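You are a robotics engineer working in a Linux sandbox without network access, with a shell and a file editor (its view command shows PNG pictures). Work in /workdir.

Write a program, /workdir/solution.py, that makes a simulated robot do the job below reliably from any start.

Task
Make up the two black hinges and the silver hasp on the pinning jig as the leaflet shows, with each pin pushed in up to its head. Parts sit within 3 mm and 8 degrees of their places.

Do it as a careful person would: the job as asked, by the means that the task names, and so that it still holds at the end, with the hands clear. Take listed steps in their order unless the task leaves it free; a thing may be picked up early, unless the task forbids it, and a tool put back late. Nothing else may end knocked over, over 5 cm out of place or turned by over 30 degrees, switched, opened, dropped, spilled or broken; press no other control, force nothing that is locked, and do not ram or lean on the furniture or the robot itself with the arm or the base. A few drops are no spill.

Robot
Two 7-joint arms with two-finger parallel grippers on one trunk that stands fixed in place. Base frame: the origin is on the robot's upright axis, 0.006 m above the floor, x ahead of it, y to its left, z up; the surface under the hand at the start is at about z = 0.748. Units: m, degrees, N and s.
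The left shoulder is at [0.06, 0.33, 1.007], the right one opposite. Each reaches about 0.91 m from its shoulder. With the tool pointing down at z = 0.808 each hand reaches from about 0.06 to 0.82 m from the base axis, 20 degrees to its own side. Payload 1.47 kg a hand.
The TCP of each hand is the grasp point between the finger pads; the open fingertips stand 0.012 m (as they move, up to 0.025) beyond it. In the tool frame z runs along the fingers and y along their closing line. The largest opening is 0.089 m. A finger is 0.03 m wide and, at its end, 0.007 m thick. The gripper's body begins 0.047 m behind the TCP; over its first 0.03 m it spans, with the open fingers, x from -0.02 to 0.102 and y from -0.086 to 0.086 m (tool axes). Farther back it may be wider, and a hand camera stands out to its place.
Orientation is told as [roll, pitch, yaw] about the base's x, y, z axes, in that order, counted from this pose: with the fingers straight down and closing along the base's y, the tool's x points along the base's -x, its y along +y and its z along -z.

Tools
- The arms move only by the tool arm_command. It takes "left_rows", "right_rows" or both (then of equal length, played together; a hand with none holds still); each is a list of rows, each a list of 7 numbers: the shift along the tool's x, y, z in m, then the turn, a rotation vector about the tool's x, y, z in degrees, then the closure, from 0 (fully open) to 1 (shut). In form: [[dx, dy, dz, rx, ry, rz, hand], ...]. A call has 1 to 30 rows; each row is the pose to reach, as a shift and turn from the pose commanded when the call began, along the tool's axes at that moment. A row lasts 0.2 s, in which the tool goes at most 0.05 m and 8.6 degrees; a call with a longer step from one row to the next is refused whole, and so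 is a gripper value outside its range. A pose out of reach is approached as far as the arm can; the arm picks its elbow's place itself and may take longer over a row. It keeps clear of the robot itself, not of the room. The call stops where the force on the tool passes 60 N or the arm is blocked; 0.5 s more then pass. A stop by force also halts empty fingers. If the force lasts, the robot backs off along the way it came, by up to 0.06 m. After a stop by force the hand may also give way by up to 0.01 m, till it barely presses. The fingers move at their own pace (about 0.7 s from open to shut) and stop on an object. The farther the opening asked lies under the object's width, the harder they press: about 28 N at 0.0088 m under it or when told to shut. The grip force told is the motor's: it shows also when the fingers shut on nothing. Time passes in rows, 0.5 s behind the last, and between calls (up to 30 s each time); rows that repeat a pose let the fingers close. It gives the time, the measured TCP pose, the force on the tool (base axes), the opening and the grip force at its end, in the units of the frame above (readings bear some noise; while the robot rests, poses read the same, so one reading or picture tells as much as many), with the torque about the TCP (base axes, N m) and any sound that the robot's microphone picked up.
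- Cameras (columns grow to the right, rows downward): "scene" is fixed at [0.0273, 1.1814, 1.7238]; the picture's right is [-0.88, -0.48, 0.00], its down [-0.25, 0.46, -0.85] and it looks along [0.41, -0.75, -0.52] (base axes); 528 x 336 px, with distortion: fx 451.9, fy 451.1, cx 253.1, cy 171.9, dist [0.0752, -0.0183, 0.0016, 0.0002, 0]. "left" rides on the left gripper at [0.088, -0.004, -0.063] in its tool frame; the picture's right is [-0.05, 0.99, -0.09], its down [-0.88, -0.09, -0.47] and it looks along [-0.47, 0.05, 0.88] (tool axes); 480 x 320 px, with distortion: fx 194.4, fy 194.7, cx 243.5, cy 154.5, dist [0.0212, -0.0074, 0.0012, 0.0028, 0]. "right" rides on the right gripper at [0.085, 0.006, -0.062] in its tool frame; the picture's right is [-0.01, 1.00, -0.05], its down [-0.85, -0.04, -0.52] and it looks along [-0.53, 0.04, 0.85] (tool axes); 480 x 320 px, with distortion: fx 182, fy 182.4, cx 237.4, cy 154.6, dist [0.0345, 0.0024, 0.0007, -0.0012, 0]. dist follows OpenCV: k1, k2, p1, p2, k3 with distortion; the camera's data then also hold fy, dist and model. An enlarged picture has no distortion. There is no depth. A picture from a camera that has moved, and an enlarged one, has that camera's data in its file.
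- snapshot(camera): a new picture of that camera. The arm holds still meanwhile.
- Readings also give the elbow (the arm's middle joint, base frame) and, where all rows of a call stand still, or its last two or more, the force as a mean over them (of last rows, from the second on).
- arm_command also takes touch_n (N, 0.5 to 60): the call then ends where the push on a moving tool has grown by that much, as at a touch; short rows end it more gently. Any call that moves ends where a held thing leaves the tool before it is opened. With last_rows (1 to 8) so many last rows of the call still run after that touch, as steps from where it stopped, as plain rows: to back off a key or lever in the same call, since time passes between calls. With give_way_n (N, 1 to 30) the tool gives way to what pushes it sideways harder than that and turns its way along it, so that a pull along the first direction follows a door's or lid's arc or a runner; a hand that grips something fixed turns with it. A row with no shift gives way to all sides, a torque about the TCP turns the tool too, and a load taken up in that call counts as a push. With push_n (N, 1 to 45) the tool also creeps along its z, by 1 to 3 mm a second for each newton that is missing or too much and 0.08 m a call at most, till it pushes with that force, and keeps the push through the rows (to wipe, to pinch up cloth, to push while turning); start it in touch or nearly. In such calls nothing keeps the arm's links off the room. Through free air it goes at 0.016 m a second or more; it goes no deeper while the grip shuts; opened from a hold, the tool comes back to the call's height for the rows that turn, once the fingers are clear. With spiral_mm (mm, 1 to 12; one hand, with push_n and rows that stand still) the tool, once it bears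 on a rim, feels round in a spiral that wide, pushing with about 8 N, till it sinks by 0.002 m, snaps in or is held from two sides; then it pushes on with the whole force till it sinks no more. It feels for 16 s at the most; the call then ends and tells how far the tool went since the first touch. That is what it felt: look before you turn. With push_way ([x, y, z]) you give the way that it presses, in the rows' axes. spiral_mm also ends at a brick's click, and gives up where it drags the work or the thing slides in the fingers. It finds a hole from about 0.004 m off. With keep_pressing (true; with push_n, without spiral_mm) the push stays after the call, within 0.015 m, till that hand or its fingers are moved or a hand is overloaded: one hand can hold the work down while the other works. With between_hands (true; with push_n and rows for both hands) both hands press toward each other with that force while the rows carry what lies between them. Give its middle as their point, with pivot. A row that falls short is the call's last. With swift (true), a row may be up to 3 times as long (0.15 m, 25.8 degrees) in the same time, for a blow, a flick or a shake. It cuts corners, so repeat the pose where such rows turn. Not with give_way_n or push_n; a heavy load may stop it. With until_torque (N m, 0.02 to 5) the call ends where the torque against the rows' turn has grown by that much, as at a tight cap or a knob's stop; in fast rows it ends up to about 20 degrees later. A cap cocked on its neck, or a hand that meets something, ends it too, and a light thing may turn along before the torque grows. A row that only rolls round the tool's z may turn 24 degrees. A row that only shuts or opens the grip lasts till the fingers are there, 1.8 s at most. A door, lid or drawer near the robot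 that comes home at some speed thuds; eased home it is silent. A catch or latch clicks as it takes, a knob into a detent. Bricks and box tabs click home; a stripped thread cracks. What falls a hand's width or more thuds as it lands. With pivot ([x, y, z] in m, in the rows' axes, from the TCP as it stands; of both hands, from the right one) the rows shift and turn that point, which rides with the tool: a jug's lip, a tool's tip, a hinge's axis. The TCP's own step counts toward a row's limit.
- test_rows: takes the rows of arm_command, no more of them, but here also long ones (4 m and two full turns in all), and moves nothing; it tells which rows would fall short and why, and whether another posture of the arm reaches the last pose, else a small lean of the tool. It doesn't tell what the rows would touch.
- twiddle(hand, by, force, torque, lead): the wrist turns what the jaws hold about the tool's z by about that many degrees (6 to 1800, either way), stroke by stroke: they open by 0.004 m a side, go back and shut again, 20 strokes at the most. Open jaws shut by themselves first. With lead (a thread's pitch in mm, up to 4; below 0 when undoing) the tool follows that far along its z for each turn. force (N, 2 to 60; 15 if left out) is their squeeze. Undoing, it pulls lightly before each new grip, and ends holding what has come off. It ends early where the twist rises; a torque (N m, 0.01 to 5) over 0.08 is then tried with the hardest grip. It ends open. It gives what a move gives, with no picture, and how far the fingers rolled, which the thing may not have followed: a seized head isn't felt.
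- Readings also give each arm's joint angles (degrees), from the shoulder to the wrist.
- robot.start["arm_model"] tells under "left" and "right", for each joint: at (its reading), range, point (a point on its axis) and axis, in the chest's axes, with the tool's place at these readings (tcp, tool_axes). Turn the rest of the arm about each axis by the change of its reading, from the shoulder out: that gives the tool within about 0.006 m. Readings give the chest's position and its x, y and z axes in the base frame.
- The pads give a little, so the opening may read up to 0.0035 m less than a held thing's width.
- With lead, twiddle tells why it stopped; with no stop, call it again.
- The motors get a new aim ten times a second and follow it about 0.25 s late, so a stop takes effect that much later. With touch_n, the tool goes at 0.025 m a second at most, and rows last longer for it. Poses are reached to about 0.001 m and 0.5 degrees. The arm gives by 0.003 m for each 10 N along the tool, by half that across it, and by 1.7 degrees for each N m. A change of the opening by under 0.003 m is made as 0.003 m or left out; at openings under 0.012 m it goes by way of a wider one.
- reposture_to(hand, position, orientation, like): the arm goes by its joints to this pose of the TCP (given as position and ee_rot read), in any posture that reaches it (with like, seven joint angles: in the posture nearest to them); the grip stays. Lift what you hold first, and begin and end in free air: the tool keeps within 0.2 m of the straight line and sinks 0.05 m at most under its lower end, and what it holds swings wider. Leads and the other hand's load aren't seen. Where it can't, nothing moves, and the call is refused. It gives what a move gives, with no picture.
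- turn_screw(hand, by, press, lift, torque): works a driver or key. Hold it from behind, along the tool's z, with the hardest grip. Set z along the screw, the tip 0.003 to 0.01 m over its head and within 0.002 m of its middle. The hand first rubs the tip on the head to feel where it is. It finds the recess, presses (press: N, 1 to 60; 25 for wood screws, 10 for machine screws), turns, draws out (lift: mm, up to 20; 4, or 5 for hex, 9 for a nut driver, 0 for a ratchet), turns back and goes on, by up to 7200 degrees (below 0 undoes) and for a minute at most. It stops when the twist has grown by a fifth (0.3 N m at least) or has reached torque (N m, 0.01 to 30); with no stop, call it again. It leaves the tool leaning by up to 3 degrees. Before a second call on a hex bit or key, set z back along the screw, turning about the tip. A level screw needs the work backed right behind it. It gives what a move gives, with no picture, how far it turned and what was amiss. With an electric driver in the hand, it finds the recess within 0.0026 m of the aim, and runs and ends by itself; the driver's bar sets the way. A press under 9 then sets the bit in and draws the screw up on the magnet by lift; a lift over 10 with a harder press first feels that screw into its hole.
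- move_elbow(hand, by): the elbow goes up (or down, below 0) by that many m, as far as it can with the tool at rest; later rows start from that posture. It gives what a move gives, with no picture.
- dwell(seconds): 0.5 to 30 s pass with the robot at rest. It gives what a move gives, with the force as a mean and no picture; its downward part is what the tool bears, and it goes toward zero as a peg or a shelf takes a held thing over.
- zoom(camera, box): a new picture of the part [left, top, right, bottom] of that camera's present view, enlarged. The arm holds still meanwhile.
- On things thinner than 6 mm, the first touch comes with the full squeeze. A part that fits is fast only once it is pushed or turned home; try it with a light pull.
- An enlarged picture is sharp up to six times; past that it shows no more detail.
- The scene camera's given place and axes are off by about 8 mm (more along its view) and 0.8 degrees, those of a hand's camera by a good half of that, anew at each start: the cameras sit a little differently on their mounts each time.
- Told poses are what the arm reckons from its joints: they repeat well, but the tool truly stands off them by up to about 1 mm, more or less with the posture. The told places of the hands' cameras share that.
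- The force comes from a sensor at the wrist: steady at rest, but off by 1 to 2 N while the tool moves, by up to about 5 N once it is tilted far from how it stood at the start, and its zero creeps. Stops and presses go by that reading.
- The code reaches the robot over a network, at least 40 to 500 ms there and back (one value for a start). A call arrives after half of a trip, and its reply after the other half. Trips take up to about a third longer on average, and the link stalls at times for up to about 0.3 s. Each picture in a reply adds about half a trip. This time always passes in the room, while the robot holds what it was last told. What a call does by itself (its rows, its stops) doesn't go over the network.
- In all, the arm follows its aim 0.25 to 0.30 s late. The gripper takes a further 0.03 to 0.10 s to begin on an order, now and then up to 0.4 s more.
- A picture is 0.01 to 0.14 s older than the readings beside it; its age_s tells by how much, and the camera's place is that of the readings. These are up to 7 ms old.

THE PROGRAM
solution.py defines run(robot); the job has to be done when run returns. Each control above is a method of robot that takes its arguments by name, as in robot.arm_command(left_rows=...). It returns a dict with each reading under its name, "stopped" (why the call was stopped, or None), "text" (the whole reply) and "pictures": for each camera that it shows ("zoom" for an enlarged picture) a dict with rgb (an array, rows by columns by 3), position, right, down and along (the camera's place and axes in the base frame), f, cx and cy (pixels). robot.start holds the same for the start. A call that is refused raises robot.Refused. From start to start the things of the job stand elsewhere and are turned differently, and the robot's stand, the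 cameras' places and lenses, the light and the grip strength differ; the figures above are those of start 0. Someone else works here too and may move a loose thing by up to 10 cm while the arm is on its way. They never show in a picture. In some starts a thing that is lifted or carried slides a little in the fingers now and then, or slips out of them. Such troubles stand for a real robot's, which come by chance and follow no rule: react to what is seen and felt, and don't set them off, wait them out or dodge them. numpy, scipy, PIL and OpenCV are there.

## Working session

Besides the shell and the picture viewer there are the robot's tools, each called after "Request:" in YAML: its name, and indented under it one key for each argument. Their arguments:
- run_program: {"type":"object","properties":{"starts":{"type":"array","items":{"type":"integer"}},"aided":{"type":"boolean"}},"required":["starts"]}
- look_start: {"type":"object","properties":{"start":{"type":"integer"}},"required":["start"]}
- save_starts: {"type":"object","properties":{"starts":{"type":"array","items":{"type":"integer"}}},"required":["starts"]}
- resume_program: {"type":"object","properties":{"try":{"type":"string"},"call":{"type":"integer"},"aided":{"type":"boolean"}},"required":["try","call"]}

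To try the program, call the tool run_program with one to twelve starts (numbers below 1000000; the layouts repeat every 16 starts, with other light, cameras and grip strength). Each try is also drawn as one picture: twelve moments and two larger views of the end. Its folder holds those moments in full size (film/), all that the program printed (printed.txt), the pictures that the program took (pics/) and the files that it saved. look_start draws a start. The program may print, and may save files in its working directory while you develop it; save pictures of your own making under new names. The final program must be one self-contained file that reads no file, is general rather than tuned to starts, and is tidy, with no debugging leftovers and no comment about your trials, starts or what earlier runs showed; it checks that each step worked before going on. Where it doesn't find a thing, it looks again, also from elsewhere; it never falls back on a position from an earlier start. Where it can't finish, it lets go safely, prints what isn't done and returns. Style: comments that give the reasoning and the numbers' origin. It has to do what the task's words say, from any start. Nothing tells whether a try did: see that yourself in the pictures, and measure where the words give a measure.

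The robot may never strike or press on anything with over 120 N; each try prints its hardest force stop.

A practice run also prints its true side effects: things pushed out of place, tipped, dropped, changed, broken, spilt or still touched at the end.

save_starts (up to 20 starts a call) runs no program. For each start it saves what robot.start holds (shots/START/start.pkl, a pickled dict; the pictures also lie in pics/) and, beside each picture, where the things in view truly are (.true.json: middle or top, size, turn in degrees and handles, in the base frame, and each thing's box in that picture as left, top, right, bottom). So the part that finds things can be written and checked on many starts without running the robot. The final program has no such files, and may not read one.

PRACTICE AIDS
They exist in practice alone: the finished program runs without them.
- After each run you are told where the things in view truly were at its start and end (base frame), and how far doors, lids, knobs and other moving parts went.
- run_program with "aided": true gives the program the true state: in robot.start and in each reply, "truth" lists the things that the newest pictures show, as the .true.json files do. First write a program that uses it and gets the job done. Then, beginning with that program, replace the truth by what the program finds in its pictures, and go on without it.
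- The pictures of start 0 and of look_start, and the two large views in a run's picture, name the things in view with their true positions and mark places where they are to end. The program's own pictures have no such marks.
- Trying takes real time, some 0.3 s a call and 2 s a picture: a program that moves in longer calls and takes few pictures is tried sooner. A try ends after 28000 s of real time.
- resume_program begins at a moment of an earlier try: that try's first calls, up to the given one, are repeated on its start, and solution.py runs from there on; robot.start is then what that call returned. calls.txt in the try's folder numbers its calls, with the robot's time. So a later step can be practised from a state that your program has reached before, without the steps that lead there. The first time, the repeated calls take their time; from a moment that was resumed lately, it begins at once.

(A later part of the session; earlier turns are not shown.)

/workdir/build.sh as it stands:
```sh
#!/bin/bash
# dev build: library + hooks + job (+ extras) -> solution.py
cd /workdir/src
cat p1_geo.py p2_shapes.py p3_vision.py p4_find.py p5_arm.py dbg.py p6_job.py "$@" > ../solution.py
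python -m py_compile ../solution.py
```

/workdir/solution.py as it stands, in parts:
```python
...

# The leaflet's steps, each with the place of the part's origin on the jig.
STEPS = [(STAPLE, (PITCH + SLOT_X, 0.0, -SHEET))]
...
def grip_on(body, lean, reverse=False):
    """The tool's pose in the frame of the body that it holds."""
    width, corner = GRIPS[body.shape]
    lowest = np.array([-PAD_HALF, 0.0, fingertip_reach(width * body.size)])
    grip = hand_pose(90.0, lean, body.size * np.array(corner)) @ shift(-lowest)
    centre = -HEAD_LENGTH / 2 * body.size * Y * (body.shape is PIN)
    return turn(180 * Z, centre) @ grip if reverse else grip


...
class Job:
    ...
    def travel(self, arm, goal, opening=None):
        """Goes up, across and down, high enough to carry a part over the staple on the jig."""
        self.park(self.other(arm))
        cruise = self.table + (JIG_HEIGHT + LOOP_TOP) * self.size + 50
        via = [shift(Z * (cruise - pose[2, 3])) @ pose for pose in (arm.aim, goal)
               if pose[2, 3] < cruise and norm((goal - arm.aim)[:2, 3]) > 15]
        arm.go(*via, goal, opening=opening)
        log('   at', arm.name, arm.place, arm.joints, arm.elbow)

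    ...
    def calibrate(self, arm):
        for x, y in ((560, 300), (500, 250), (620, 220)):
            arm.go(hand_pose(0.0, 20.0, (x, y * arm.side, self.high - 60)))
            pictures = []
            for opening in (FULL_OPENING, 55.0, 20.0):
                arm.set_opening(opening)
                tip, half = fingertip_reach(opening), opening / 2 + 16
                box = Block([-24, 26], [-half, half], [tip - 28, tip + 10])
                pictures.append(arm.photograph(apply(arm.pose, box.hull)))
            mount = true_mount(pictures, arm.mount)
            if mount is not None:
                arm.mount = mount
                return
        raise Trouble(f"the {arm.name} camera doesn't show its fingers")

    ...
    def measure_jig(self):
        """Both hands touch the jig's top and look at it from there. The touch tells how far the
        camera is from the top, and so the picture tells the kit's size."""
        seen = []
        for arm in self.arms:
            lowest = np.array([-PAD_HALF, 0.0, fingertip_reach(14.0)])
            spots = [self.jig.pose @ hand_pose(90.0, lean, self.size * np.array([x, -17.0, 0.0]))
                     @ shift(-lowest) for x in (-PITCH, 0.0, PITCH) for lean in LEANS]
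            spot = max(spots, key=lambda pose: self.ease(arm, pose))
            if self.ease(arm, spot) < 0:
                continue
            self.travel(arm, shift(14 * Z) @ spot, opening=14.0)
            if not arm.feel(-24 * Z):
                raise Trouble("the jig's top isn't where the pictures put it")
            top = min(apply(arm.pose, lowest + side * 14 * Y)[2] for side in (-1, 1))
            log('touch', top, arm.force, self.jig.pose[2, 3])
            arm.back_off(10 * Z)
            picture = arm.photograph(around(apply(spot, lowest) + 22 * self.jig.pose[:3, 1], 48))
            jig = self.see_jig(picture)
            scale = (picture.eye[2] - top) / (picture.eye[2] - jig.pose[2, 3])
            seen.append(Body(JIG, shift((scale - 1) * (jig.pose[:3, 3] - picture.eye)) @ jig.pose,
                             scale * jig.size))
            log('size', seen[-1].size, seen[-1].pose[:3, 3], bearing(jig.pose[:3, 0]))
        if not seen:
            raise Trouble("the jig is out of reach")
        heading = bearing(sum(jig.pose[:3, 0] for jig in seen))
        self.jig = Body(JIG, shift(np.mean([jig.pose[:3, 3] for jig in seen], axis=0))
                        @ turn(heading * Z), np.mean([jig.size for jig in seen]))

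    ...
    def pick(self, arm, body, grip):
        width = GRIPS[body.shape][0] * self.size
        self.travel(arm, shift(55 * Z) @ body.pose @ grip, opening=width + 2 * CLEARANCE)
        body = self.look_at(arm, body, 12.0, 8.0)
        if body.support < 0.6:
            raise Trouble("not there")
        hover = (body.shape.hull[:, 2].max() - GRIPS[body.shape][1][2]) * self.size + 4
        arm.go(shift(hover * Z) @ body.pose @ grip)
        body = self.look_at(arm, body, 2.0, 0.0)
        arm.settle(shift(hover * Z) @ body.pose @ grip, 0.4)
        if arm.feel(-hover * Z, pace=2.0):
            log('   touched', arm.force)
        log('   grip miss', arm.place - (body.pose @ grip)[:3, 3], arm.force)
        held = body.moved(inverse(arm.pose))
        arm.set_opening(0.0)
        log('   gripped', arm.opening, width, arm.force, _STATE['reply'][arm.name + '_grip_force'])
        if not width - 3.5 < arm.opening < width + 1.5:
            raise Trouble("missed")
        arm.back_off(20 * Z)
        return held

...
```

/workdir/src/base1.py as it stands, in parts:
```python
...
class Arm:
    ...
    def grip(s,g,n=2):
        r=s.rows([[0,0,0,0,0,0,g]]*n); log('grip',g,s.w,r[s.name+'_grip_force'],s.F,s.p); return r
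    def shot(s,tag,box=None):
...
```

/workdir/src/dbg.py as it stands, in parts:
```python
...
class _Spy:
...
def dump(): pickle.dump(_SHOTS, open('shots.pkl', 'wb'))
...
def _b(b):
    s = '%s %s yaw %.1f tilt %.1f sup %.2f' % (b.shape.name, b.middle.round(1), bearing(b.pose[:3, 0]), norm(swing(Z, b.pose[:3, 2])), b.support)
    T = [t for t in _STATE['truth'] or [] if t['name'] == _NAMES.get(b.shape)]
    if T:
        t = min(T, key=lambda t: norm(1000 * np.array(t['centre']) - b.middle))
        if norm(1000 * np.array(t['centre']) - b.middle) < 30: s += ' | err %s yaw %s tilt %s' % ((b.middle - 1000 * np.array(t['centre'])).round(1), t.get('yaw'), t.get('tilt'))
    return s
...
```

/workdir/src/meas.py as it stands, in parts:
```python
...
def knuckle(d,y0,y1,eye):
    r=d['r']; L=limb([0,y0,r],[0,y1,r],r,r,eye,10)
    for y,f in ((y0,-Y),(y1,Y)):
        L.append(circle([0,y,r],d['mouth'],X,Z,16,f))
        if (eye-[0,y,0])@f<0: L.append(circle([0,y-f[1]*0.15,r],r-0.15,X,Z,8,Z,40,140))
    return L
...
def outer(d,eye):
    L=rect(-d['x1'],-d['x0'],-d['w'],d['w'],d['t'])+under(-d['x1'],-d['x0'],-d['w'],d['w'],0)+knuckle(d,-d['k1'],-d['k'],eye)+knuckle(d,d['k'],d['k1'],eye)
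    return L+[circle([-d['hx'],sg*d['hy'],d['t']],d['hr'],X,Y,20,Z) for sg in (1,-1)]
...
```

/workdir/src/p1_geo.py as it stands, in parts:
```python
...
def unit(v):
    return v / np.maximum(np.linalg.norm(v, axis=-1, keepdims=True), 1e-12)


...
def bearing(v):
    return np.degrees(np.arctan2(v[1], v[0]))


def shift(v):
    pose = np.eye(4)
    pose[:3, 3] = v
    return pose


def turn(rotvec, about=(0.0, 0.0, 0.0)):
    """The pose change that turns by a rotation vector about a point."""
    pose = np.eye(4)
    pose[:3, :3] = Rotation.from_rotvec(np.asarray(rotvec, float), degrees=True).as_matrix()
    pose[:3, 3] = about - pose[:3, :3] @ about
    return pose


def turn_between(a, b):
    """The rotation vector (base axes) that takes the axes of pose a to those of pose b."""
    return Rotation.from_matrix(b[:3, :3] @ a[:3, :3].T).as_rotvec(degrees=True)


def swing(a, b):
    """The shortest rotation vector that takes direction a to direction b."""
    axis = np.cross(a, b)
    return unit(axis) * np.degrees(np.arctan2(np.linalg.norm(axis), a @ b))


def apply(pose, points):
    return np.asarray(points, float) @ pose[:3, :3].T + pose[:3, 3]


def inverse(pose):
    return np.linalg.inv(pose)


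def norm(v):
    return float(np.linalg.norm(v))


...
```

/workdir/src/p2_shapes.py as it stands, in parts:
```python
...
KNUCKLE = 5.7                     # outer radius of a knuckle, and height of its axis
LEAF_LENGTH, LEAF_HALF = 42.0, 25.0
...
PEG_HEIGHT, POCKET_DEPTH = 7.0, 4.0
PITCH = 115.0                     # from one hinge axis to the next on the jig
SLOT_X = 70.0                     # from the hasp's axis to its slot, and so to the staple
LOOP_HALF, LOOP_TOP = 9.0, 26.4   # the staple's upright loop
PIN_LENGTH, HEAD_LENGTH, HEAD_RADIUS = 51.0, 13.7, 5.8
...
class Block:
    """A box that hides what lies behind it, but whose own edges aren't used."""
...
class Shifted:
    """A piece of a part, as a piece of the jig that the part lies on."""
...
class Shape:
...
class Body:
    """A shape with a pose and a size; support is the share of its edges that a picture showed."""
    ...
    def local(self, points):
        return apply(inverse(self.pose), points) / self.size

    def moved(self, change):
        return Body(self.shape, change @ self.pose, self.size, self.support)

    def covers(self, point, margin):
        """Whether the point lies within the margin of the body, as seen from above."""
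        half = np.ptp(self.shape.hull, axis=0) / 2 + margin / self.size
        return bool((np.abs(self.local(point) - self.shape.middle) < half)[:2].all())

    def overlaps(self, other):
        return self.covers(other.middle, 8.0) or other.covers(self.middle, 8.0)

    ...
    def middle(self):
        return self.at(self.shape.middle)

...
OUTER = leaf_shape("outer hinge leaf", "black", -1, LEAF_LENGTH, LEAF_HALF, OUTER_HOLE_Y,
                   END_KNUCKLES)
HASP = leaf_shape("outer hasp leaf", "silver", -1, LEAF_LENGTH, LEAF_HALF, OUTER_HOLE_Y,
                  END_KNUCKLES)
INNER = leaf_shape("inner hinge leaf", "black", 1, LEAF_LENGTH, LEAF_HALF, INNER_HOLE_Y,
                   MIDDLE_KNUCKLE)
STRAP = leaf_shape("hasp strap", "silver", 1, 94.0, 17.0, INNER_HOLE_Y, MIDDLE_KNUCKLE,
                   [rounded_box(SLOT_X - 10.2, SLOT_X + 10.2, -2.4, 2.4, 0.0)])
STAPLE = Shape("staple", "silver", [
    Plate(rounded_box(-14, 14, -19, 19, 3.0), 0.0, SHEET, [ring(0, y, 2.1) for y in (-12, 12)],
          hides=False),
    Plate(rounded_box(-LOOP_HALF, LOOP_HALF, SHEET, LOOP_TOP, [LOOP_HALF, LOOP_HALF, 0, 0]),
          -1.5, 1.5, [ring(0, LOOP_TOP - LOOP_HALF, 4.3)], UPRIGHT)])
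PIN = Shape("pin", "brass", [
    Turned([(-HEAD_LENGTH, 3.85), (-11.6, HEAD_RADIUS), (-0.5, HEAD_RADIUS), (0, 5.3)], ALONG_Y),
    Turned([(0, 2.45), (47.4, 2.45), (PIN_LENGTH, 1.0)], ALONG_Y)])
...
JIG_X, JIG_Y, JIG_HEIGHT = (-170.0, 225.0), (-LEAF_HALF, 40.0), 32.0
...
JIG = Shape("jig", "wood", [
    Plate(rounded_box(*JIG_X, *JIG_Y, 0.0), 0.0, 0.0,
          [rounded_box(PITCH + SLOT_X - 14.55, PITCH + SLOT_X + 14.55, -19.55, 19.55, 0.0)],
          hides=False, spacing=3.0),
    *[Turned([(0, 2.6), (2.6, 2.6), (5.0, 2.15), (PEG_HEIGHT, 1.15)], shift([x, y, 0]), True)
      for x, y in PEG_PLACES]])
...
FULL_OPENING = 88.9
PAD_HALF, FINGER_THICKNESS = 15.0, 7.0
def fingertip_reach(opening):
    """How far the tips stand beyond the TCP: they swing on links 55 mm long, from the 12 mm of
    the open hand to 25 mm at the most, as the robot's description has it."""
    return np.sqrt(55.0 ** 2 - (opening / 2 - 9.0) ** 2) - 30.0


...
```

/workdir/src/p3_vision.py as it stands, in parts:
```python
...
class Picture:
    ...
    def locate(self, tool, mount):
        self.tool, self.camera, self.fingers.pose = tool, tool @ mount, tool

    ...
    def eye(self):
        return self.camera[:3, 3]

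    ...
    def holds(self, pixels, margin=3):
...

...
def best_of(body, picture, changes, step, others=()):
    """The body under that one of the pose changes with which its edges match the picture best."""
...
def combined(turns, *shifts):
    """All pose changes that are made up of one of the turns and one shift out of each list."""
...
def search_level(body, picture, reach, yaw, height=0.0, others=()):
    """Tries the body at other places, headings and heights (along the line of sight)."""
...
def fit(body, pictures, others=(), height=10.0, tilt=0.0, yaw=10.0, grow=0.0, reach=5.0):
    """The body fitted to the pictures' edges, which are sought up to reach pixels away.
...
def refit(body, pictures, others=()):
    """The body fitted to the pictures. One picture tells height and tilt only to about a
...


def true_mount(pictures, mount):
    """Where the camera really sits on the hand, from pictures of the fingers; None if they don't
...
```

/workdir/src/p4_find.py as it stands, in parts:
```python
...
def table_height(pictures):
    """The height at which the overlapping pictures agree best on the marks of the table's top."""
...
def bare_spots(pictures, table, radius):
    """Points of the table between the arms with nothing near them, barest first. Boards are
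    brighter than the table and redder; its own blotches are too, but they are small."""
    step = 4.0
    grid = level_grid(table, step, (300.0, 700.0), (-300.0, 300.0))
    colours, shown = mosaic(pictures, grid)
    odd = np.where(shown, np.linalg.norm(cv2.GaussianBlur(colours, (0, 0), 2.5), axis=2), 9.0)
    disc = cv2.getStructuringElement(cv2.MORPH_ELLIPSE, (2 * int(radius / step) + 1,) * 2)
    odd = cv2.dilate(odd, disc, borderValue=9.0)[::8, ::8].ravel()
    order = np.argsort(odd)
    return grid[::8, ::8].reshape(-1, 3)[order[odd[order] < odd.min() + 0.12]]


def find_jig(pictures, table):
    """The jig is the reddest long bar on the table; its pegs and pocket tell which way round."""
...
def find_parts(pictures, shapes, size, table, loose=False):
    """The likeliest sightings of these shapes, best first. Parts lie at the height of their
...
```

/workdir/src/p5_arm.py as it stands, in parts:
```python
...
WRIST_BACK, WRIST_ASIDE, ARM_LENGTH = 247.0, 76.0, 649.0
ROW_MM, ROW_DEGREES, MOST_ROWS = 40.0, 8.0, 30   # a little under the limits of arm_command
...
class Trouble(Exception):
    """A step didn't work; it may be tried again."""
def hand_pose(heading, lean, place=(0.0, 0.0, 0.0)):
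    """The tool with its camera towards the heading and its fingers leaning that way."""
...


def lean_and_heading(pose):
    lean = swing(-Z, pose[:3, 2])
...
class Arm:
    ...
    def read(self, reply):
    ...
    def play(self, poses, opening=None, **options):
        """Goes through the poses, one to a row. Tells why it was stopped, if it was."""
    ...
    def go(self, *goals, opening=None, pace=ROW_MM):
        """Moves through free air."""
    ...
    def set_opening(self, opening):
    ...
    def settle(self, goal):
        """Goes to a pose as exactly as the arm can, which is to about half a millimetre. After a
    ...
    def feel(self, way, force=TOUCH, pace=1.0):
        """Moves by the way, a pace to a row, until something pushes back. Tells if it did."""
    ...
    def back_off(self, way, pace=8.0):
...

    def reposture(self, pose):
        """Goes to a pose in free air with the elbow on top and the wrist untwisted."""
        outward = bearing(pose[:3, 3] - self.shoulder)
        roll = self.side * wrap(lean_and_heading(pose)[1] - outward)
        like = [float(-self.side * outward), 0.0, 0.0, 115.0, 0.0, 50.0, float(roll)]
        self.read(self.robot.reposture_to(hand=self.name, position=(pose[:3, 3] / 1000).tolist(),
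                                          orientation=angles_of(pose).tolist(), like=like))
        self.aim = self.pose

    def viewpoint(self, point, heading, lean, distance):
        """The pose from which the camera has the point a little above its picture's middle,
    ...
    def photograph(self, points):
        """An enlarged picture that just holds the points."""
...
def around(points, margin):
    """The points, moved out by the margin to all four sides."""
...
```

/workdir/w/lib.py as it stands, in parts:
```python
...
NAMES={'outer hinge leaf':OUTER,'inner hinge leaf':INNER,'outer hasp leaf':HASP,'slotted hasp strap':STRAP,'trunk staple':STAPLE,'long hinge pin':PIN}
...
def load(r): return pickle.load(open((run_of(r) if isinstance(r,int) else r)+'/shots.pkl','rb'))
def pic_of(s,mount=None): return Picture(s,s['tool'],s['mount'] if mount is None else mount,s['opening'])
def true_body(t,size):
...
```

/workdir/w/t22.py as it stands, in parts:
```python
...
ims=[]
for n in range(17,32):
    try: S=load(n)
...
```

View /workdir/w/a.png

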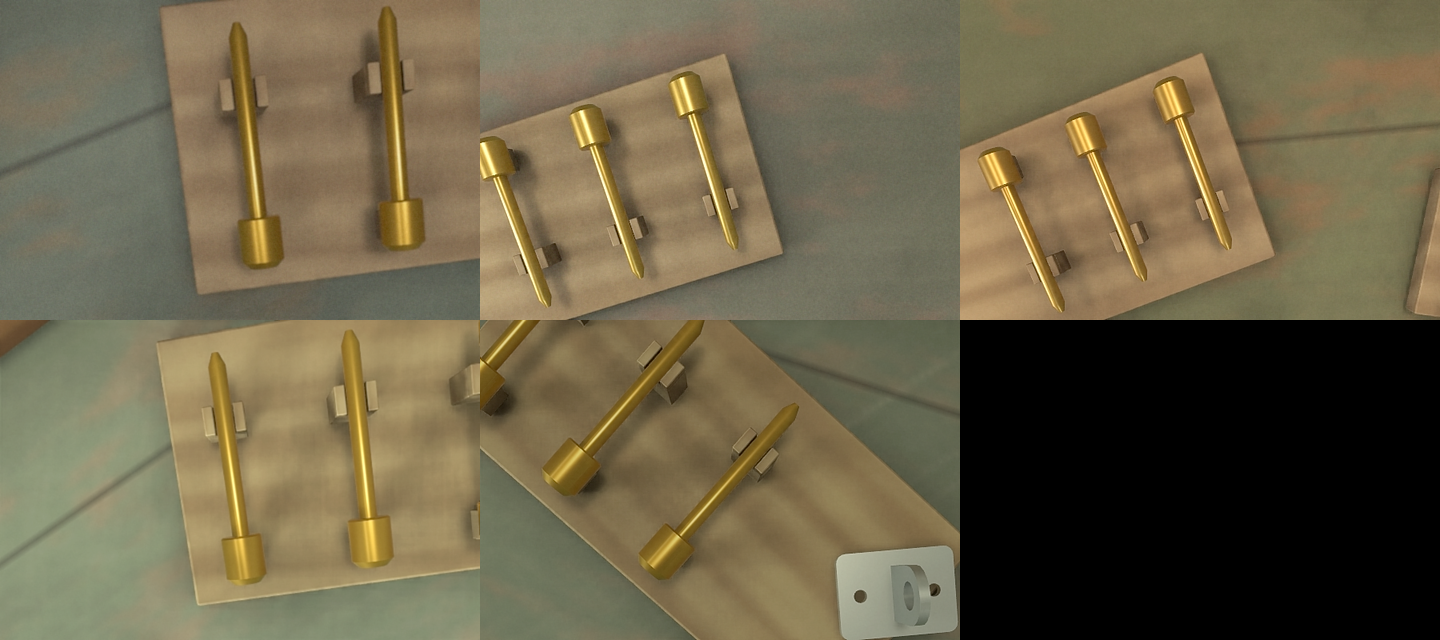

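```bash
cd /workdir/w && sed -i 's/range(17,32)/range(17,31)/; s/P=\[pic_of(s) for s in S if s\[.tag.\]==.survey.\]$/F=pickle.load(open("fmounts.pkl","rb")); P=[pic_of(s,F[n,s["hand"]]) for s in S if s["tag"]=="survey"]/' t22.py && python t22.py
```

```text
(no output)
```

View /workdir/w/a.png

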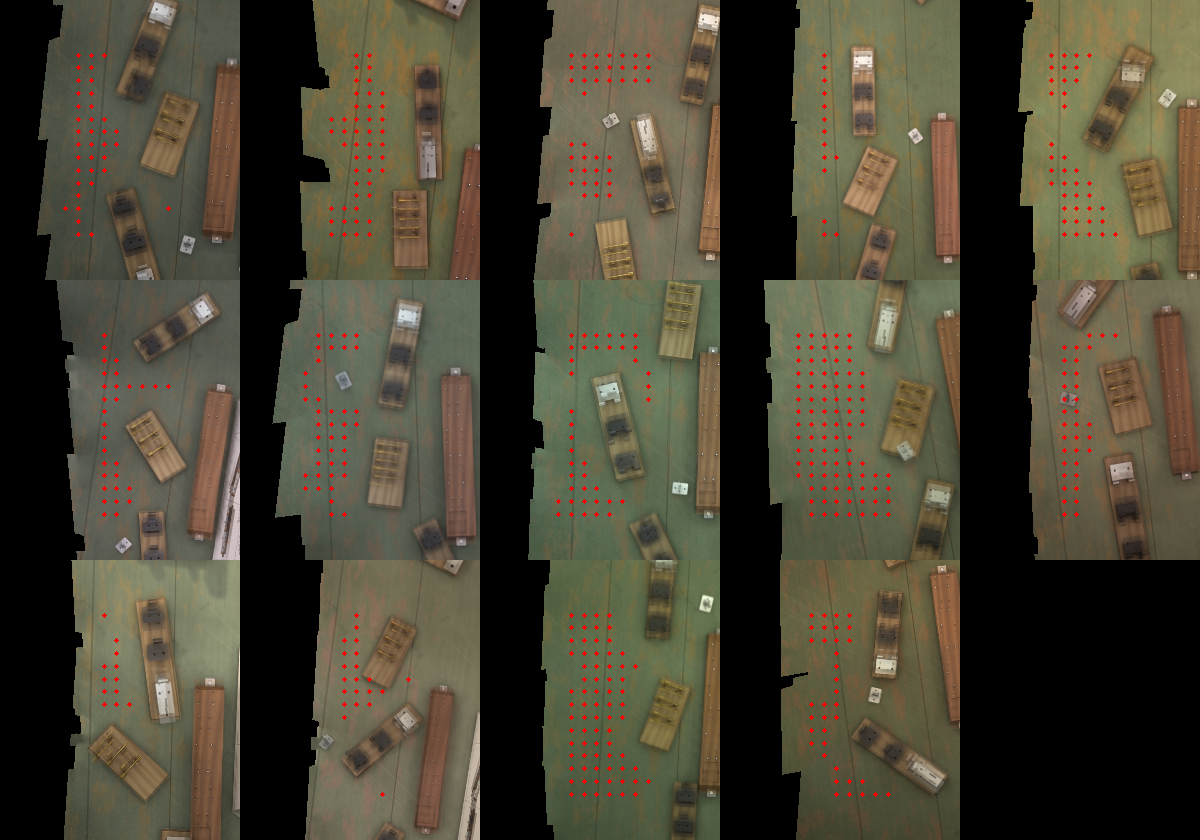

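```bash
cd /workdir/src && cp p6_job.py old_p6_v1.txt && sed -i 's/odd.min() + 0.12/odd.min() + 0.1/' p4_find.py && cat > p6_job.py <<'EOF'
# ---------------------------------------------------------------------------------------------
# The job.
# ---------------------------------------------------------------------------------------------

# The leaflet's steps, each with the place of the part's origin on the jig.
STEPS = [(STAPLE, (PITCH + SLOT_X, 0.0, -POCKET_DEPTH))]
for _x, _leaves in ((-PITCH, (OUTER, INNER)), (0.0, (OUTER, INNER)), (PITCH, (HASP, STRAP))):
    STEPS += [(leaf, (_x, 0.0, 0.0)) for leaf in _leaves] + [(PIN, (_x, -LEAF_HALF, KNUCKLE))]

# The jig lies too far out for an upright hand, so the fingers lean the way the pins go in and
# close along the jig. Given are the width held and where the pads' lowest corners go. A leaf is
# pinched by a knuckle, between its plate and the knuckle's axis; the staple by its loop; a pin
# by its head, so far back that the pads stay clear of the knuckle.
GRIPS = {OUTER: (2 * KNUCKLE, (0.0, -20.0, 3.3)), HASP: (2 * KNUCKLE, (0.0, -20.0, 3.3)),
         INNER: (2 * KNUCKLE, (0.0, -1.5, 3.3)), STRAP: (2 * KNUCKLE, (0.0, -1.5, 3.3)),
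         STAPLE: (2 * LOOP_HALF, (0.0, -2.0, 6.5)), PIN: (2 * HEAD_RADIUS, (0.0, -11.0, -3.0))}
LEANS = (25.0, 30.0, 35.0, 40.0)   # with less, the camera nears the leaflet behind the jig
CLEARANCE = 5.0                    # between each open finger and the part
# A pin on the table lies on the rim of its head and on its shank's end.
PIN_LYING = turn(-np.degrees((HEAD_RADIUS - 2.45) / 47.4) * X)


def grip_on(body, lean, reverse=False):
    """The tool's pose in the frame of the body that it holds."""
    width, corner = GRIPS[body.shape]
    lowest = np.array([-PAD_HALF, 0.0, fingertip_reach(width * body.size)])
    grip = hand_pose(90.0, lean, body.size * np.array(corner)) @ shift(-lowest)
    centre = -0.45 * HEAD_LENGTH * body.size * Y * (body.shape is PIN)
    return turn(180 * Z, centre) @ grip if reverse else grip


def ways_round(body):
    """The staple is the same both ways round."""
    halves = (0, 180) if body.shape is STAPLE else (0,)
    return [Body(body.shape, body.pose @ turn(half * Z), body.size, body.support)
            for half in halves]


class Job:
    def __init__(self, robot):
        self.robot, self.arms = robot, [Arm(robot, "left"), Arm(robot, "right")]
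        self.high = np.mean([arm.place[2] for arm in self.arms])
        self.jig, self.loose, self.done = None, [], []
        self.spots, self.span = [], {}

    @property
    def size(self):
        return self.jig.size

    @property
    def table(self):
        return self.jig.pose[2, 3] - JIG_HEIGHT * self.size

    @property
    def ahead(self):
        """The way the pins go in, which is also the way the table's sides run."""
        return self.jig.pose[:3, 1]

    def other(self, arm):
        return self.arms[arm is self.arms[0]]

    def on_jig(self, shape, place):
        return Body(shape, self.jig.pose @ shift(self.size * np.array(place)), self.size, 1.0)

    def needed(self, shape):
        return sum(s is shape for s, _ in STEPS[len(self.done):])

    # --- Getting about ---

    def outward(self, arm, points):
        return arm.side * np.asarray(points) @ np.cross(Z, self.ahead)

    def ease(self, arm, pose, rise=90.0):
        """How well the arm can work at this pose and up to rise above it; below 0 it can't.

        A wall may stand beside the work, so wrist and elbow stay within the span of the parts
        and the shoulders; the elbow goes out by about three quarters of the wrist's lean. Hand
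        and wrist also stay 160 mm, two of their widths, short of where the other hand rests.
        """
        place = pose[:3, 3]
        hand, wrist, shoulder = self.outward(
            arm, [place, place - WRIST_BACK * pose[:3, 2], arm.shoulder])
        elbow = shoulder + 0.3 * (hand - shoulder) + 0.75 * (wrist - hand)
        room = min(max(self.span.get(arm, 0.0), shoulder) + 25 - max(wrist, elbow),
                   min(hand, wrist) - self.outward(arm, self.other(arm).shoulder) - 160)
        slack = min(arm.slack(shift(height * Z) @ pose) for height in (0.0, rise))
        lean = lean_and_heading(pose)[0]
        awkward = abs(lean @ unit((place - arm.shoulder) * [1, 1, 0])) + abs(norm(lean) - 27.0)
        return min(slack, room) if min(slack, room) < 0 else min(slack, 40.0) / (1 + awkward / 20)

    def travel(self, arm, goal, opening=None):
        """Goes up, across and down, high enough to carry a part over the staple on the jig."""
        self.park(self.other(arm))
        cruise = self.table + (JIG_HEIGHT + LOOP_TOP) * self.size + 45
        via = [shift(Z * (cruise - pose[2, 3])) @ pose for pose in (arm.aim, goal)
               if pose[2, 3] < cruise and norm((goal - arm.aim)[:2, 3]) > 15]
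        arm.go(*via, goal, opening=opening, pace=25.0 if arm.load else ROW_MM)
        log('   at', arm.name, arm.place, arm.joints, arm.elbow)

    def park(self, arm):
        """Takes the hand out of the other's way, and its elbow back on top if it has strayed."""
        place = (arm.shoulder + 460 * self.ahead) * [1, 1, 0] + (self.table + 260) * Z
        rest = hand_pose(bearing(self.ahead), 20.0, place)
        if norm(arm.place - place) > 20:
            arm.go(shift(Z * np.clip(place[2] - arm.place[2], 0, 80)) @ arm.aim, rest)
            if abs(self.outward(arm, arm.elbow - arm.shoulder)) > 20:
                log('   reposture', arm.name, arm.joints, arm.elbow)
                arm.reposture(rest)

    # --- Looking ---

    def calibrate(self, arm):
        for x, y in ((560, 230), (500, 200), (620, 170)):
            arm.go(hand_pose(0.0, 20.0, (x, y * arm.side, self.high - 60)))
            pictures = []
            for opening in (FULL_OPENING, 55.0, 20.0):
                arm.set_opening(opening)
                tip, half = fingertip_reach(opening), opening / 2 + 16
                box = Block([-24, 26], [-half, half], [tip - 28, tip + 10])
                pictures.append(arm.photograph(apply(arm.pose, box.hull)))
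            mount = true_mount(pictures, arm.mount)
            if mount is not None:
                arm.mount = mount
                return
        raise Trouble(f"the {arm.name} camera doesn't show its fingers")

    def survey(self, aside=(0.0, 0.0)):
        """Overlapping pictures of the table. Each is the part of the camera's view that lies
        beyond the fingers; the outer ones look farther out than the hand goes."""
        pictures = []
        for arm in self.arms:
            for x, y, inner, top in ((665, 100, 80, 75), (650, 275, 45, 75),
                                     (500, 100, 80, 62), (500, 295, 45, 62)):
                place = (x + aside[0], (y + aside[1]) * arm.side, self.high)
                arm.go(hand_pose(0.0, 20.0, place), opening=14.0)
                box = np.array([[inner, -top, 100], [inner - 160, 105 - top, 100]])
                pictures.append(arm.photograph(apply(arm.pose @ arm.mount, box * [arm.side, 1, 1])))
        return pictures

    def see_jig(self, picture, others=(), reach=3.0, height=0.2, tilt=0.0):
        """The jig with all that has been put on it, as this picture has it."""
        pieces = [Shifted(piece, place, shape.colour == "black")
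                  for shape, place in self.done for piece in shape.pieces[:1 if shape is PIN else 9]]
        jig = Body(Shape("jig", "wood", JIG.pieces + pieces), self.jig.pose, self.size)
        jig = search_level(jig, picture, reach, 0.0, others=others)
        jig = fit(jig, [picture], others, height=height, tilt=tilt, yaw=0.3)
        log('   jig', self.jig.local(jig.pose[:3, 3]), turn_between(self.jig.pose, jig.pose), 'sup %.2f' % jig.support)
        if jig.support < 0.4:
            raise Trouble("the picture doesn't show the jig as it should be")
        return jig

    def register(self, picture, others=(), **doubts):
        """Moves the picture's camera so that it sees the jig in its known place. What is measured
        in it afterwards is measured against the jig, free of the arm's and the camera's errors."""
        change = self.jig.pose @ inverse(self.see_jig(picture, others, **doubts).pose)
        picture.locate(change @ picture.tool, inverse(picture.tool) @ picture.camera)
        return picture

    def measure_jig(self):
        """Both hands touch the jig's top and look at it from there. The touch tells how far the
        camera is from the top, and so the picture tells the kit's size."""
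        seen = []
        for arm in self.arms:
            lowest = np.array([-PAD_HALF, 0.0, fingertip_reach(14.0)])
            spots = [self.jig.pose @ hand_pose(90.0, lean, self.size * np.array([x, -17.0, 0.0]))
                     @ shift(-lowest) for x in (-PITCH, 0.0, PITCH) for lean in LEANS]
            spot = max(spots, key=lambda pose: self.ease(arm, pose))
            if self.ease(arm, spot) < 0:
                continue
            self.travel(arm, shift(14 * Z) @ spot, opening=14.0)
            if not arm.feel(-26 * Z):
                raise Trouble("the jig's top isn't where the pictures put it")
            top = min(apply(arm.pose, lowest + side * 14 * Y)[2] for side in (-1, 1))
            arm.back_off(10 * Z)
            picture = arm.photograph(around(apply(spot, lowest) + 22 * self.ahead, 48))
            jig = self.see_jig(picture, reach=6.0, height=3.0)
            scale = (picture.eye[2] - top) / (picture.eye[2] - jig.pose[2, 3])
            seen.append(Body(JIG, shift((scale - 1) * (jig.pose[:3, 3] - picture.eye)) @ jig.pose,
                             scale * jig.size))
            log('size', seen[-1].size, seen[-1].pose[:3, 3], bearing(jig.pose[:3, 0]))
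        if not seen:
            raise Trouble("the jig is out of reach")
        heading = bearing(sum(jig.pose[:3, 0] for jig in seen))
        self.jig = Body(JIG, shift(np.mean([jig.pose[:3, 3] for jig in seen], axis=0))
                        @ turn(heading * Z), np.mean([jig.size for jig in seen]))

    def note(self, found):
        """Takes the sightings in place of older ones of the same things."""
        placed = [self.on_jig(*step) for step in self.done]
        found = [body for body in found
                 if not any(norm(body.middle - other.middle) < 12 for other in placed)]
        self.loose = found + [body for body in self.loose
                              if not any(body.overlaps(other) for other in found)]
        self.loose.sort(key=lambda body: -body.support)
        for b in found: log('  part', _b(b))
        sure = np.vstack([body.corners for body in [self.jig, *self.loose]
                          if body is self.jig or body.support > 0.75])
        for arm in self.arms:
            self.span[arm] = max(self.span.get(arm, 0.0), self.outward(arm, sure).max())

    def prepare(self):
        for arm in self.arms:
            arm.reposture(hand_pose(0.0, 20.0, (600.0, 230.0 * arm.side, self.high)))
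        for arm in self.arms:
            self.calibrate(arm)
        pictures = self.survey()
        self.jig = find_jig(pictures, table_height(pictures))
        log('jig', self.jig.pose[:3, 3], self.jig.size, self.jig.support)
        self.measure_jig()
        self.note(find_parts(pictures, list(GRIPS), self.size, self.table))
        self.spots = [spot for spot in bare_spots(pictures, self.table, 65.0)
                      if not any(body.covers(spot, 85.0) for body in self.loose
                                 if body.shape is not STAPLE)]

    def look_around(self, point, shape, loose=False):
        """Looks for parts of this shape from straight above the point."""
        views = [(arm, arm.viewpoint(point, bearing(point - arm.shoulder), lean, 260.0))
                 for arm in self.arms for lean in (10.0, 20.0, 30.0, 40.0)]
        arm, pose = max(views, key=lambda view: self.ease(*view, rise=0.0))
        self.travel(arm, pose, opening=14.0)
        picture = arm.photograph(around(point, 125.0))
        self.note(find_parts([picture], [shape], self.size, self.table, loose))

    def look_at(self, arm, body, reach, yaw):
        picture = arm.photograph(around(body.corners, reach + 6))
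        body = fit(search_level(body, picture, reach, yaw, reach / 2), [picture])
        body = refit(body, [picture])
        log('  look', _b(body))
        if body.support < 0.6:
            raise Trouble(f"the {body.shape.name} isn't where it was")
        return body

    # --- Planning ---

    def best_grip(self, body, goal):
        """(ease, arm, the body as it is taken, grip) for carrying it straight to its place."""
        options = [(arm, turned, grip_on(body, lean))
                   for arm in self.arms for lean in LEANS for turned in ways_round(body)]
        return max(((min(self.ease(arm, b.pose @ grip) for b in (turned, goal)), arm, turned, grip)
                    for arm, turned, grip in options), key=lambda option: option[0])

    def best_spot(self, arm, grip, goal):
        """(ease, the part lying there) for putting it down where a hand can take it on from."""
        shape, best = goal.shape, (-np.inf, None)
        lying = shift(self.size * HEAD_RADIUS * Z) @ PIN_LYING if shape is PIN else np.eye(4)
        lying = shift(-self.size * shape.middle * [1, 1, 0]) @ lying
        spots = [spot for spot in self.spots
                 if not any(body.covers(spot, 65.0) for body in self.loose)]
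        bodies = [Body(shape, shift(spot) @ turn(yaw * Z) @ lying, self.size, 1.0)
                  for spot in spots[::1 + len(spots) // 20] for yaw in range(0, 360, 15)]
        for ease, body in sorted(((self.ease(arm, body.pose @ grip), body) for body in bodies),
                                 key=lambda option: -option[0]):
            if ease > max(best[0], 0.0) or best[1] is None:
                best = max(best, (min(ease, self.best_grip(body, goal)[0]), body),
                           key=lambda option: option[0])
        return best

    # --- Handling ---

    def pick(self, arm, body, grip):
        width = GRIPS[body.shape][0] * self.size
        self.travel(arm, shift(55 * Z) @ body.pose @ grip, opening=width + 2 * CLEARANCE)
        self.loose = [other for other in self.loose if norm(other.middle - body.middle) > 1]
        self.lost = body.middle
        body = self.look_at(arm, body, 12.0, 8.0)
        hover = (body.shape.hull[:, 2].max() - GRIPS[body.shape][1][2]) * self.size + 4
        arm.go(shift(hover * Z) @ body.pose @ grip)
        body = self.look_at(arm, body, 2.0, 0.0)
        arm.settle(shift(hover * Z) @ body.pose @ grip)
        if arm.feel(-hover * Z, pace=2.0):
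            log('   TOUCHED', arm.force)
        log('   grip miss', arm.place - (body.pose @ grip)[:3, 3], arm.force)
        arm.set_opening(0.0)
        log('   gripped', arm.opening, width, arm.force, _STATE['reply'][arm.name + '_grip_force'])
        if not width - 2.0 < arm.opening < width + 1.5:
            raise Trouble(f"the fingers missed the {body.shape.name}")
        arm.load = body.moved(inverse(arm.pose))
        arm.back_off(20 * Z)

    def let_go(self, arm):
        arm.set_opening(GRIPS[arm.load.shape][0] * self.size + 2 * CLEARANCE)
        arm.load = None
        arm.back_off(30 * Z)

    def put_down(self, arm, body):
        self.travel(arm, shift(20 * Z) @ body.pose @ inverse(arm.load.pose))
        if not arm.feel(-14 * Z, pace=3.0):
            arm.feel(-12 * Z)
        lying = arm.load.moved(arm.pose)
        log('   put down', lying.middle - body.middle, arm.force)
        self.let_go(arm)
        self.loose.insert(0, body.moved(shift(lying.middle - body.middle)))
        return self.loose[0]

    def stage(self, body, goal):
        """Where no grip serves from the part's rest to the jig, it goes by way of the table."""
        options = [(arm, grip_on(body, lean, reverse)) for arm in self.arms
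                   for lean in (10.0, 25.0, 40.0) for reverse in (False, True)]
        best = (0.0, None)
        for ease, arm, grip in sorted(((self.ease(arm, body.pose @ grip), arm, grip)
                                       for arm, grip in options), key=lambda option: -option[0]):
            if ease > best[0]:
                onward, lying = self.best_spot(arm, grip, goal)
                best = max(best, (min(ease, onward), arm, grip, lying), key=lambda plan: plan[0])
        if best[1] is None:
            raise Trouble(f"the {body.shape.name} is out of reach")
        _, arm, grip, lying = best
        log('  STAGE', best[0], arm.name, lean_and_heading(body.pose @ grip), lying.middle, bearing(lying.pose[:3, 0]))
        self.pick(arm, body, grip)
        return self.put_down(arm, lying)

    def see_load(self, arm, goal, watcher=None):
        """Where the held part is against the jig; the watcher adds a picture from the side."""
        body = arm.load.moved(arm.pose)
        region = np.vstack([body.corners, goal.corners])
        picture = self.register(arm.photograph(around(region, 16)), [body])
        pictures, body = [picture], arm.load.moved(picture.tool)
        if watcher:
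            side = watcher.photograph(around(region, 22))
            pictures.append(self.register(side, [body, picture.fingers], reach=8.0, height=2.0,
                                          tilt=0.3))
            seen = fit(fit(body, pictures, tilt=8.0, reach=12.0), pictures, tilt=8.0)
        else:
            seen = refit(body, pictures)
        log('  held', _b(seen), 'slid', body.local(seen.middle) - body.shape.middle, turn_between(body.pose, seen.pose) @ body.pose[:3, :3], arm.opening)
        if seen.support < 0.5:
            raise Trouble(f"the {body.shape.name} has shifted in the fingers")
        arm.load = seen.moved(inverse(picture.tool))
        return seen

    def line_up(self, arm, target, goal, watcher=None):
        """Brings the held part to the target. Tells where it is then, in the tool's frame."""
        for _ in range(4):
            held = self.see_load(arm, goal, watcher).moved(inverse(arm.pose))
            if held.shape is PIN:   # its roll means nothing
                across = swing(held.pose[:3, 0], unit(np.cross(held.pose[:3, 1], -Z)))
                held = held.moved(turn(across, held.pose[:3, 3]))
            miss = np.linalg.norm(held.moved(arm.pose).corners - target.corners, axis=1).max()
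            arm.settle(target.pose @ inverse(held.pose))
            if miss < 3.0:
                break
        return held

    def seat(self, arm, goal):
        """Lowers a leaf over its pegs, or the staple into its pocket. The arm isn't as exact as
        the pocket and the strap's slot are tight, so where the part stops short it is moved round
        in a small circle under a light push."""
        shape = goal.shape
        rim = {STRAP: LOOP_TOP - POCKET_DEPTH, STAPLE: POCKET_DEPTH}.get(shape, PEG_HEIGHT)
        above = goal.moved(shift((rim * self.size + 4) * Z))
        self.travel(arm, shift(6 * Z) @ above.pose @ inverse(arm.load.pose))
        held = self.line_up(arm, above, goal)

        def height():
            return held.moved(arm.pose).pose[2, 3] - goal.pose[2, 3]

        for radius in (0.8, 1.3, 1.8, 2.4):
            touched = arm.feel(-(height() + 3.0) * Z, pace=1.2)
            log('   seat', touched, goal.local(held.moved(arm.pose).pose[:3, 3]), arm.force)
            if height() < 1.2:
                break
            arm.play([shift(apply(turn(angle * Z), radius * X) - 0.7 * Z) @ arm.aim
                      for angle in range(0, 400, 30)] + [arm.aim])
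        if height() > 5.0:
            raise Trouble(f"the {shape.name} doesn't go down into its place")
        self.let_go(arm)
        self.lost = goal.middle
        arm.back_off(-35 * self.ahead, ROW_MM)
        picture = self.register(arm.photograph(around(goal.corners, 18)), [goal])
        body = refit(goal, [picture], [self.on_jig(*step) for step in self.done])
        log('  placed', _b(body), goal.local(body.pose[:3, 3]), turn_between(goal.pose, body.pose))
        if body.support < 0.5 or np.linalg.norm(body.corners - goal.corners, axis=1).max() > 2.0:
            self.loose.insert(0, body)
            raise Trouble(f"the {shape.name} doesn't sit in its place")

    def pin_gap(self, arm, goal):
        """How far the pin's head stands off the knuckle."""
        ways = -np.outer(np.arange(-2.0, PIN_LENGTH * self.size, 0.5), self.ahead)
        picture = arm.photograph(around(np.vstack([goal.corners, goal.corners + ways[-1]]), 6))
        self.register(picture, [goal])
        hinge = [self.on_jig(*step) for step in self.done[-2:]]
        pin = best_of(goal, picture, combined([np.eye(4)], ways), 0.5, hinge)
        pin = fit(pin, [picture], hinge, height=0.0, yaw=0.0)
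        gap = (goal.middle - pin.middle) @ self.ahead
        log('  gap %.2f' % gap, _b(pin))
        return gap

    def insert(self, arm, goal):
        """Pushes a pin through the knuckles. The hand's own camera looks down on it and can't
        tell its height well, so the other hand looks on from the side."""
        length = PIN_LENGTH * self.size
        ready = goal.moved(shift(-(length + 5) * self.ahead))
        self.travel(arm, shift(8 * Z - 3 * self.ahead) @ ready.pose @ inverse(arm.load.pose))
        watcher = self.other(arm)
        aside = watcher.side * np.cross(Z, self.ahead)
        views = [turn(-roll * watcher.side * -self.ahead, goal.pose[:3, 3] + far * aside + 130 * Z)
                 @ hand_pose(bearing(self.ahead), 20.0,
                             goal.pose[:3, 3] + far * aside + 130 * Z - 70 * self.ahead)
                 for far in (240.0, 280.0, 330.0) for roll in (-15.0, -25.0)]
        view = max(views, key=lambda pose: self.ease(watcher, pose, 0.0))
        log('  watch', self.ease(watcher, view, 0.0), view[:3, 3], view[:3, 2])
        watcher.go(view)
        held = self.line_up(arm, ready, goal, watcher)
        for _ in range(26):
            touched = arm.feel(3 * self.ahead, force=15)
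            log('   push', touched, goal.local(held.moved(arm.pose).pose[:3, 3]), arm.force @ goal.pose[:3, :3], arm.opening)
            if norm(arm.force) > 25: break
        arm.back_off(-0.4 * norm(arm.force) * self.ahead)
        self.let_go(arm)
        arm.back_off(-45 * self.ahead, ROW_MM)
        self.pin_gap(arm, goal)

    def step(self, shape, place):
        goal = self.on_jig(shape, place)
        log('STEP', len(self.done), shape.name)
        candidates = [body for body in self.loose if body.shape is shape][:self.needed(shape)]
        body = max(candidates, key=lambda body: self.best_grip(body, goal)[0])
        self.look_around(body.middle, shape)
        body = min([b for b in self.loose if b.shape is shape], key=lambda b: norm(b.middle - body.middle))
        if self.best_grip(body, goal)[0] < 2:
            body = self.stage(body, goal)
        ease, arm, body, grip = self.best_grip(body, goal)
        log('  carry', ease, arm.name, lean_and_heading(body.pose @ grip))
        self.pick(arm, body, grip)
        (self.insert if shape is PIN else self.seat)(arm, goal)
        self.done.append((shape, place))
        self.park(arm)


def run(robot):
    robot = _Spy(robot)
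    job = Job(robot)
    try:
        job.prepare()
        for shape, place in STEPS:
            job.step(shape, place)
    except Exception:
        log(traceback.format_exc())
    dump()
EOF
cd .. && ./build.sh && cd w && cat > t23.py <<'EOF'
# offline planner test on the true layouts
from lib import *
def log(*a): pass
def _b(b): return ''
exec(open('/workdir/src/p6_job.py').read())
L=pickle.load(open('layouts.pkl','rb')); J=pickle.load(open('jigs.pkl','rb')); F=pickle.load(open("fmounts.pkl","rb"))
class R: pass
for n in range(1,15):
    r=R(); r.start=pickle.load(open(f'/workdir/shots/{n}/start.pkl','rb')); job=Job(r)
    job.jig=Body(JIG,J[n+16][0],J[n+16][1]); B=[true_body(t,job.size) for t in L[n] if t['name'] in NAMES]
    for b in B: b.support=1
    job.note(B); S=load(n+16); P=[pic_of(s,F[n+16,s['hand']]) for s in S if s['tag']=='survey']
    job.spots=[q for q in bare_spots(P,job.table,65.) if not any(b.covers(q,85.) for b in job.loose if b.shape is not STAPLE)]
    line=f'{n} sp{len(job.spots)}:'; t0=time.time()
    def pick(arm,body,grip):
        global line
        job.loose=[o for o in job.loose if norm(o.middle-body.middle)>1]
        l,h=lean_and_heading(body.pose@grip); line+=f" {arm.name[0]}{norm(l):.0f}/{h:.0f}"
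    job.pick=pick; job.put_down=lambda arm,b:b
    for shape,place in STEPS:
        goal=job.on_jig(shape,place); line+=' |'+shape.name[:2]
        body=max([b for b in job.loose if b.shape is shape],key=lambda b:job.best_grip(b,goal)[0])
        try:
            if job.best_grip(body,goal)[0]<2: body=job.stage(body,goal); line+='>(%.0f,%.0f)'%tuple(body.middle[:2])
        except Trouble: line+=' FAIL'
        e,arm,body,grip=job.best_grip(body,goal); pick(arm,body,grip); line+=' e%.0f'%e; job.done.append((shape,place))
    print(line,'%.0fs'%(time.time()-t0))
EOF
python t23.py
```

```text
1 sp24: |st r25/74 e18 |ou l25/-21 e29 |in l25/16 e18 |pi l25/-20 e29 |ou l25/-111 e17 |in r35/16 e17 |pi l25/-20 e26 |ou l40/-21 e11 |ha r25/16 e26 |pi r25/-20 e19 0s
2 sp34: |st r25/19 e21 |ou r30/-21 e22 |in r30/2 e21 |pi r25/1 e24 |ou r25/-21 e27 |in l25/2>(556,-44) r25/-0 e23 |pi r25/1 e27 |ou r25/-21 e30 |ha r25/2 e24 |pi r25/1 e31 0s
3 sp36: |st r25/29 e30 |ou l30/-12 e25 |in r25/13>(492,-44) l35/-15 e19 |pi r25/10>(460,116) l26/-165 e21 |ou l40/-12 e10 |in r25/13>(428,-44) r30/-0 e19 |pi r25/10>(524,-108) r26/165 e20 |ou l25/-12>(556,148) r25/15 e24 |ha r25/13>(428,-44) r25/-105 e21 |pi r25/10>(524,-108) r26/165 e20 4s
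4 sp4: |st r25/-54 e3 |ou l25/1 e24 |in r30/-17 e23 |pi l25/-24 e24 |ou r25/1 e22 |in r25/-17 e24 |pi r25/-24 e20 |ou r25/1 e20 |ha r25/-17 e30 |pi r25/-24 e19 0s
5 sp33: |st r30/53 e20 |ou l25/-27 e25 |in r35/13 e16 |pi r30/12 e22 |ou r25/-27 e18 |in r25/13 e26 |pi r25/12 e26 |ou l25/-4>(460,148) r25/15 e22 |ha r25/13 e24 |pi r25/12 e30 0s
6 sp14: |st r25/44 e21 |ou l25/-56 e21 |in r30/3 e20 |pi r25/32 e22 |ou l25/-56 e20 |in r25/3 e24 |pi r25/32 e23 |ou l10/-56>(460,-204) r25/-30 e20 |ha r25/3 e26 |pi r25/32 e26 0s
7 sp29: |st r25/116 e18 |ou l25/-11 e25 |in r30/24 e21 |pi r25/-7 e23 |ou l30/-11 e20 |in r25/24 e24 |pi r25/-7 e23 |ou l25/-11>(428,180) r25/15 e21 |ha r25/24 e22 |pi r25/-7 e22 1s
8 sp21: |st r25/-6 e26 |ou l25/13 e19 |in r25/25>(460,-172) l25/-15 e22 |pi l25/-7 e27 |ou r30/13 e20 |in r35/25 e18 |pi l30/-7 e22 |ou r25/13 e24 |ha r25/25 e23 |pi l40/-7 e8 0s
9 sp77: |st r30/-58 e15 |ou r25/-12>(460,212) l25/15 e22 |in l25/-11 e26 |pi l25/-14 e26 |ou r40/-12 e15 |in l10/-11>(460,84) l35/-30 e18 |pi l25/-14 e23 |ou r30/-12 e23 |ha l25/-11>(492,-76) r35/15 e20 |pi r25/-14 e20 2s
10 sp13: |st r25/-15 e19 |ou r25/9>(460,-12) l25/180 e21 |in l25/-35 e21 |pi l25/14 e22 |ou r35/9 e18 |in l10/-35>(460,-108) l25/-45 e24 |pi l25/14 e21 |ou r25/9 e27 |ha l35/-35 e15 |pi r25/14 e26 1s
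11 sp3: |st r25/-12 e33 |ou r25/-3 e24 |in r25/7 e22 |pi r25/47 e24 |ou r25/-3 e26 |in l40/7 e5 |pi r25/47 e25 |ou r25/-3 e32 |ha r25/7 e24 |pi r25/47 e23 0s
12 sp8: |st r25/51 e27 |ou l25/-49 e25 |in r25/-33 e23 |pi l25/-26 e25 |ou l30/-49 e21 |in r25/-33 e25 |pi l25/-26 e23 |ou r25/-49 e17 |ha r25/-33 e27 |pi l40/-26 e6 0s
13 sp65: |st l25/76>(588,-172) r25/-15 e23 |ou l25/-5 e28 |in r25/-4>(588,-172) l25/-15 e24 |pi l25/-20 e28 |ou l30/-5 e23 |in r35/-4 e18 |pi l30/-20 e23 |ou l40/-5 e5 |ha r25/-4 e26 |pi r25/-20 e20 1s
14 sp26: |st r30/77 e18 |ou l25/-5>(492,20) l25/105 e21 |in r25/54>(460,180) l25/15 e22 |pi l25/23>(460,-12) l26/180 e21 |ou l25/-5>(492,20) l25/105 e21 |in r25/54>(460,180) l25/15 e22 |pi l25/23>(460,-12) l26/180 e21 |ou l25/-5>(492,20) l25/105 e21 |ha r10/54>(492,116) l30/15 e19 |pi l25/23>(492,20) r26/180 e20 3s
```

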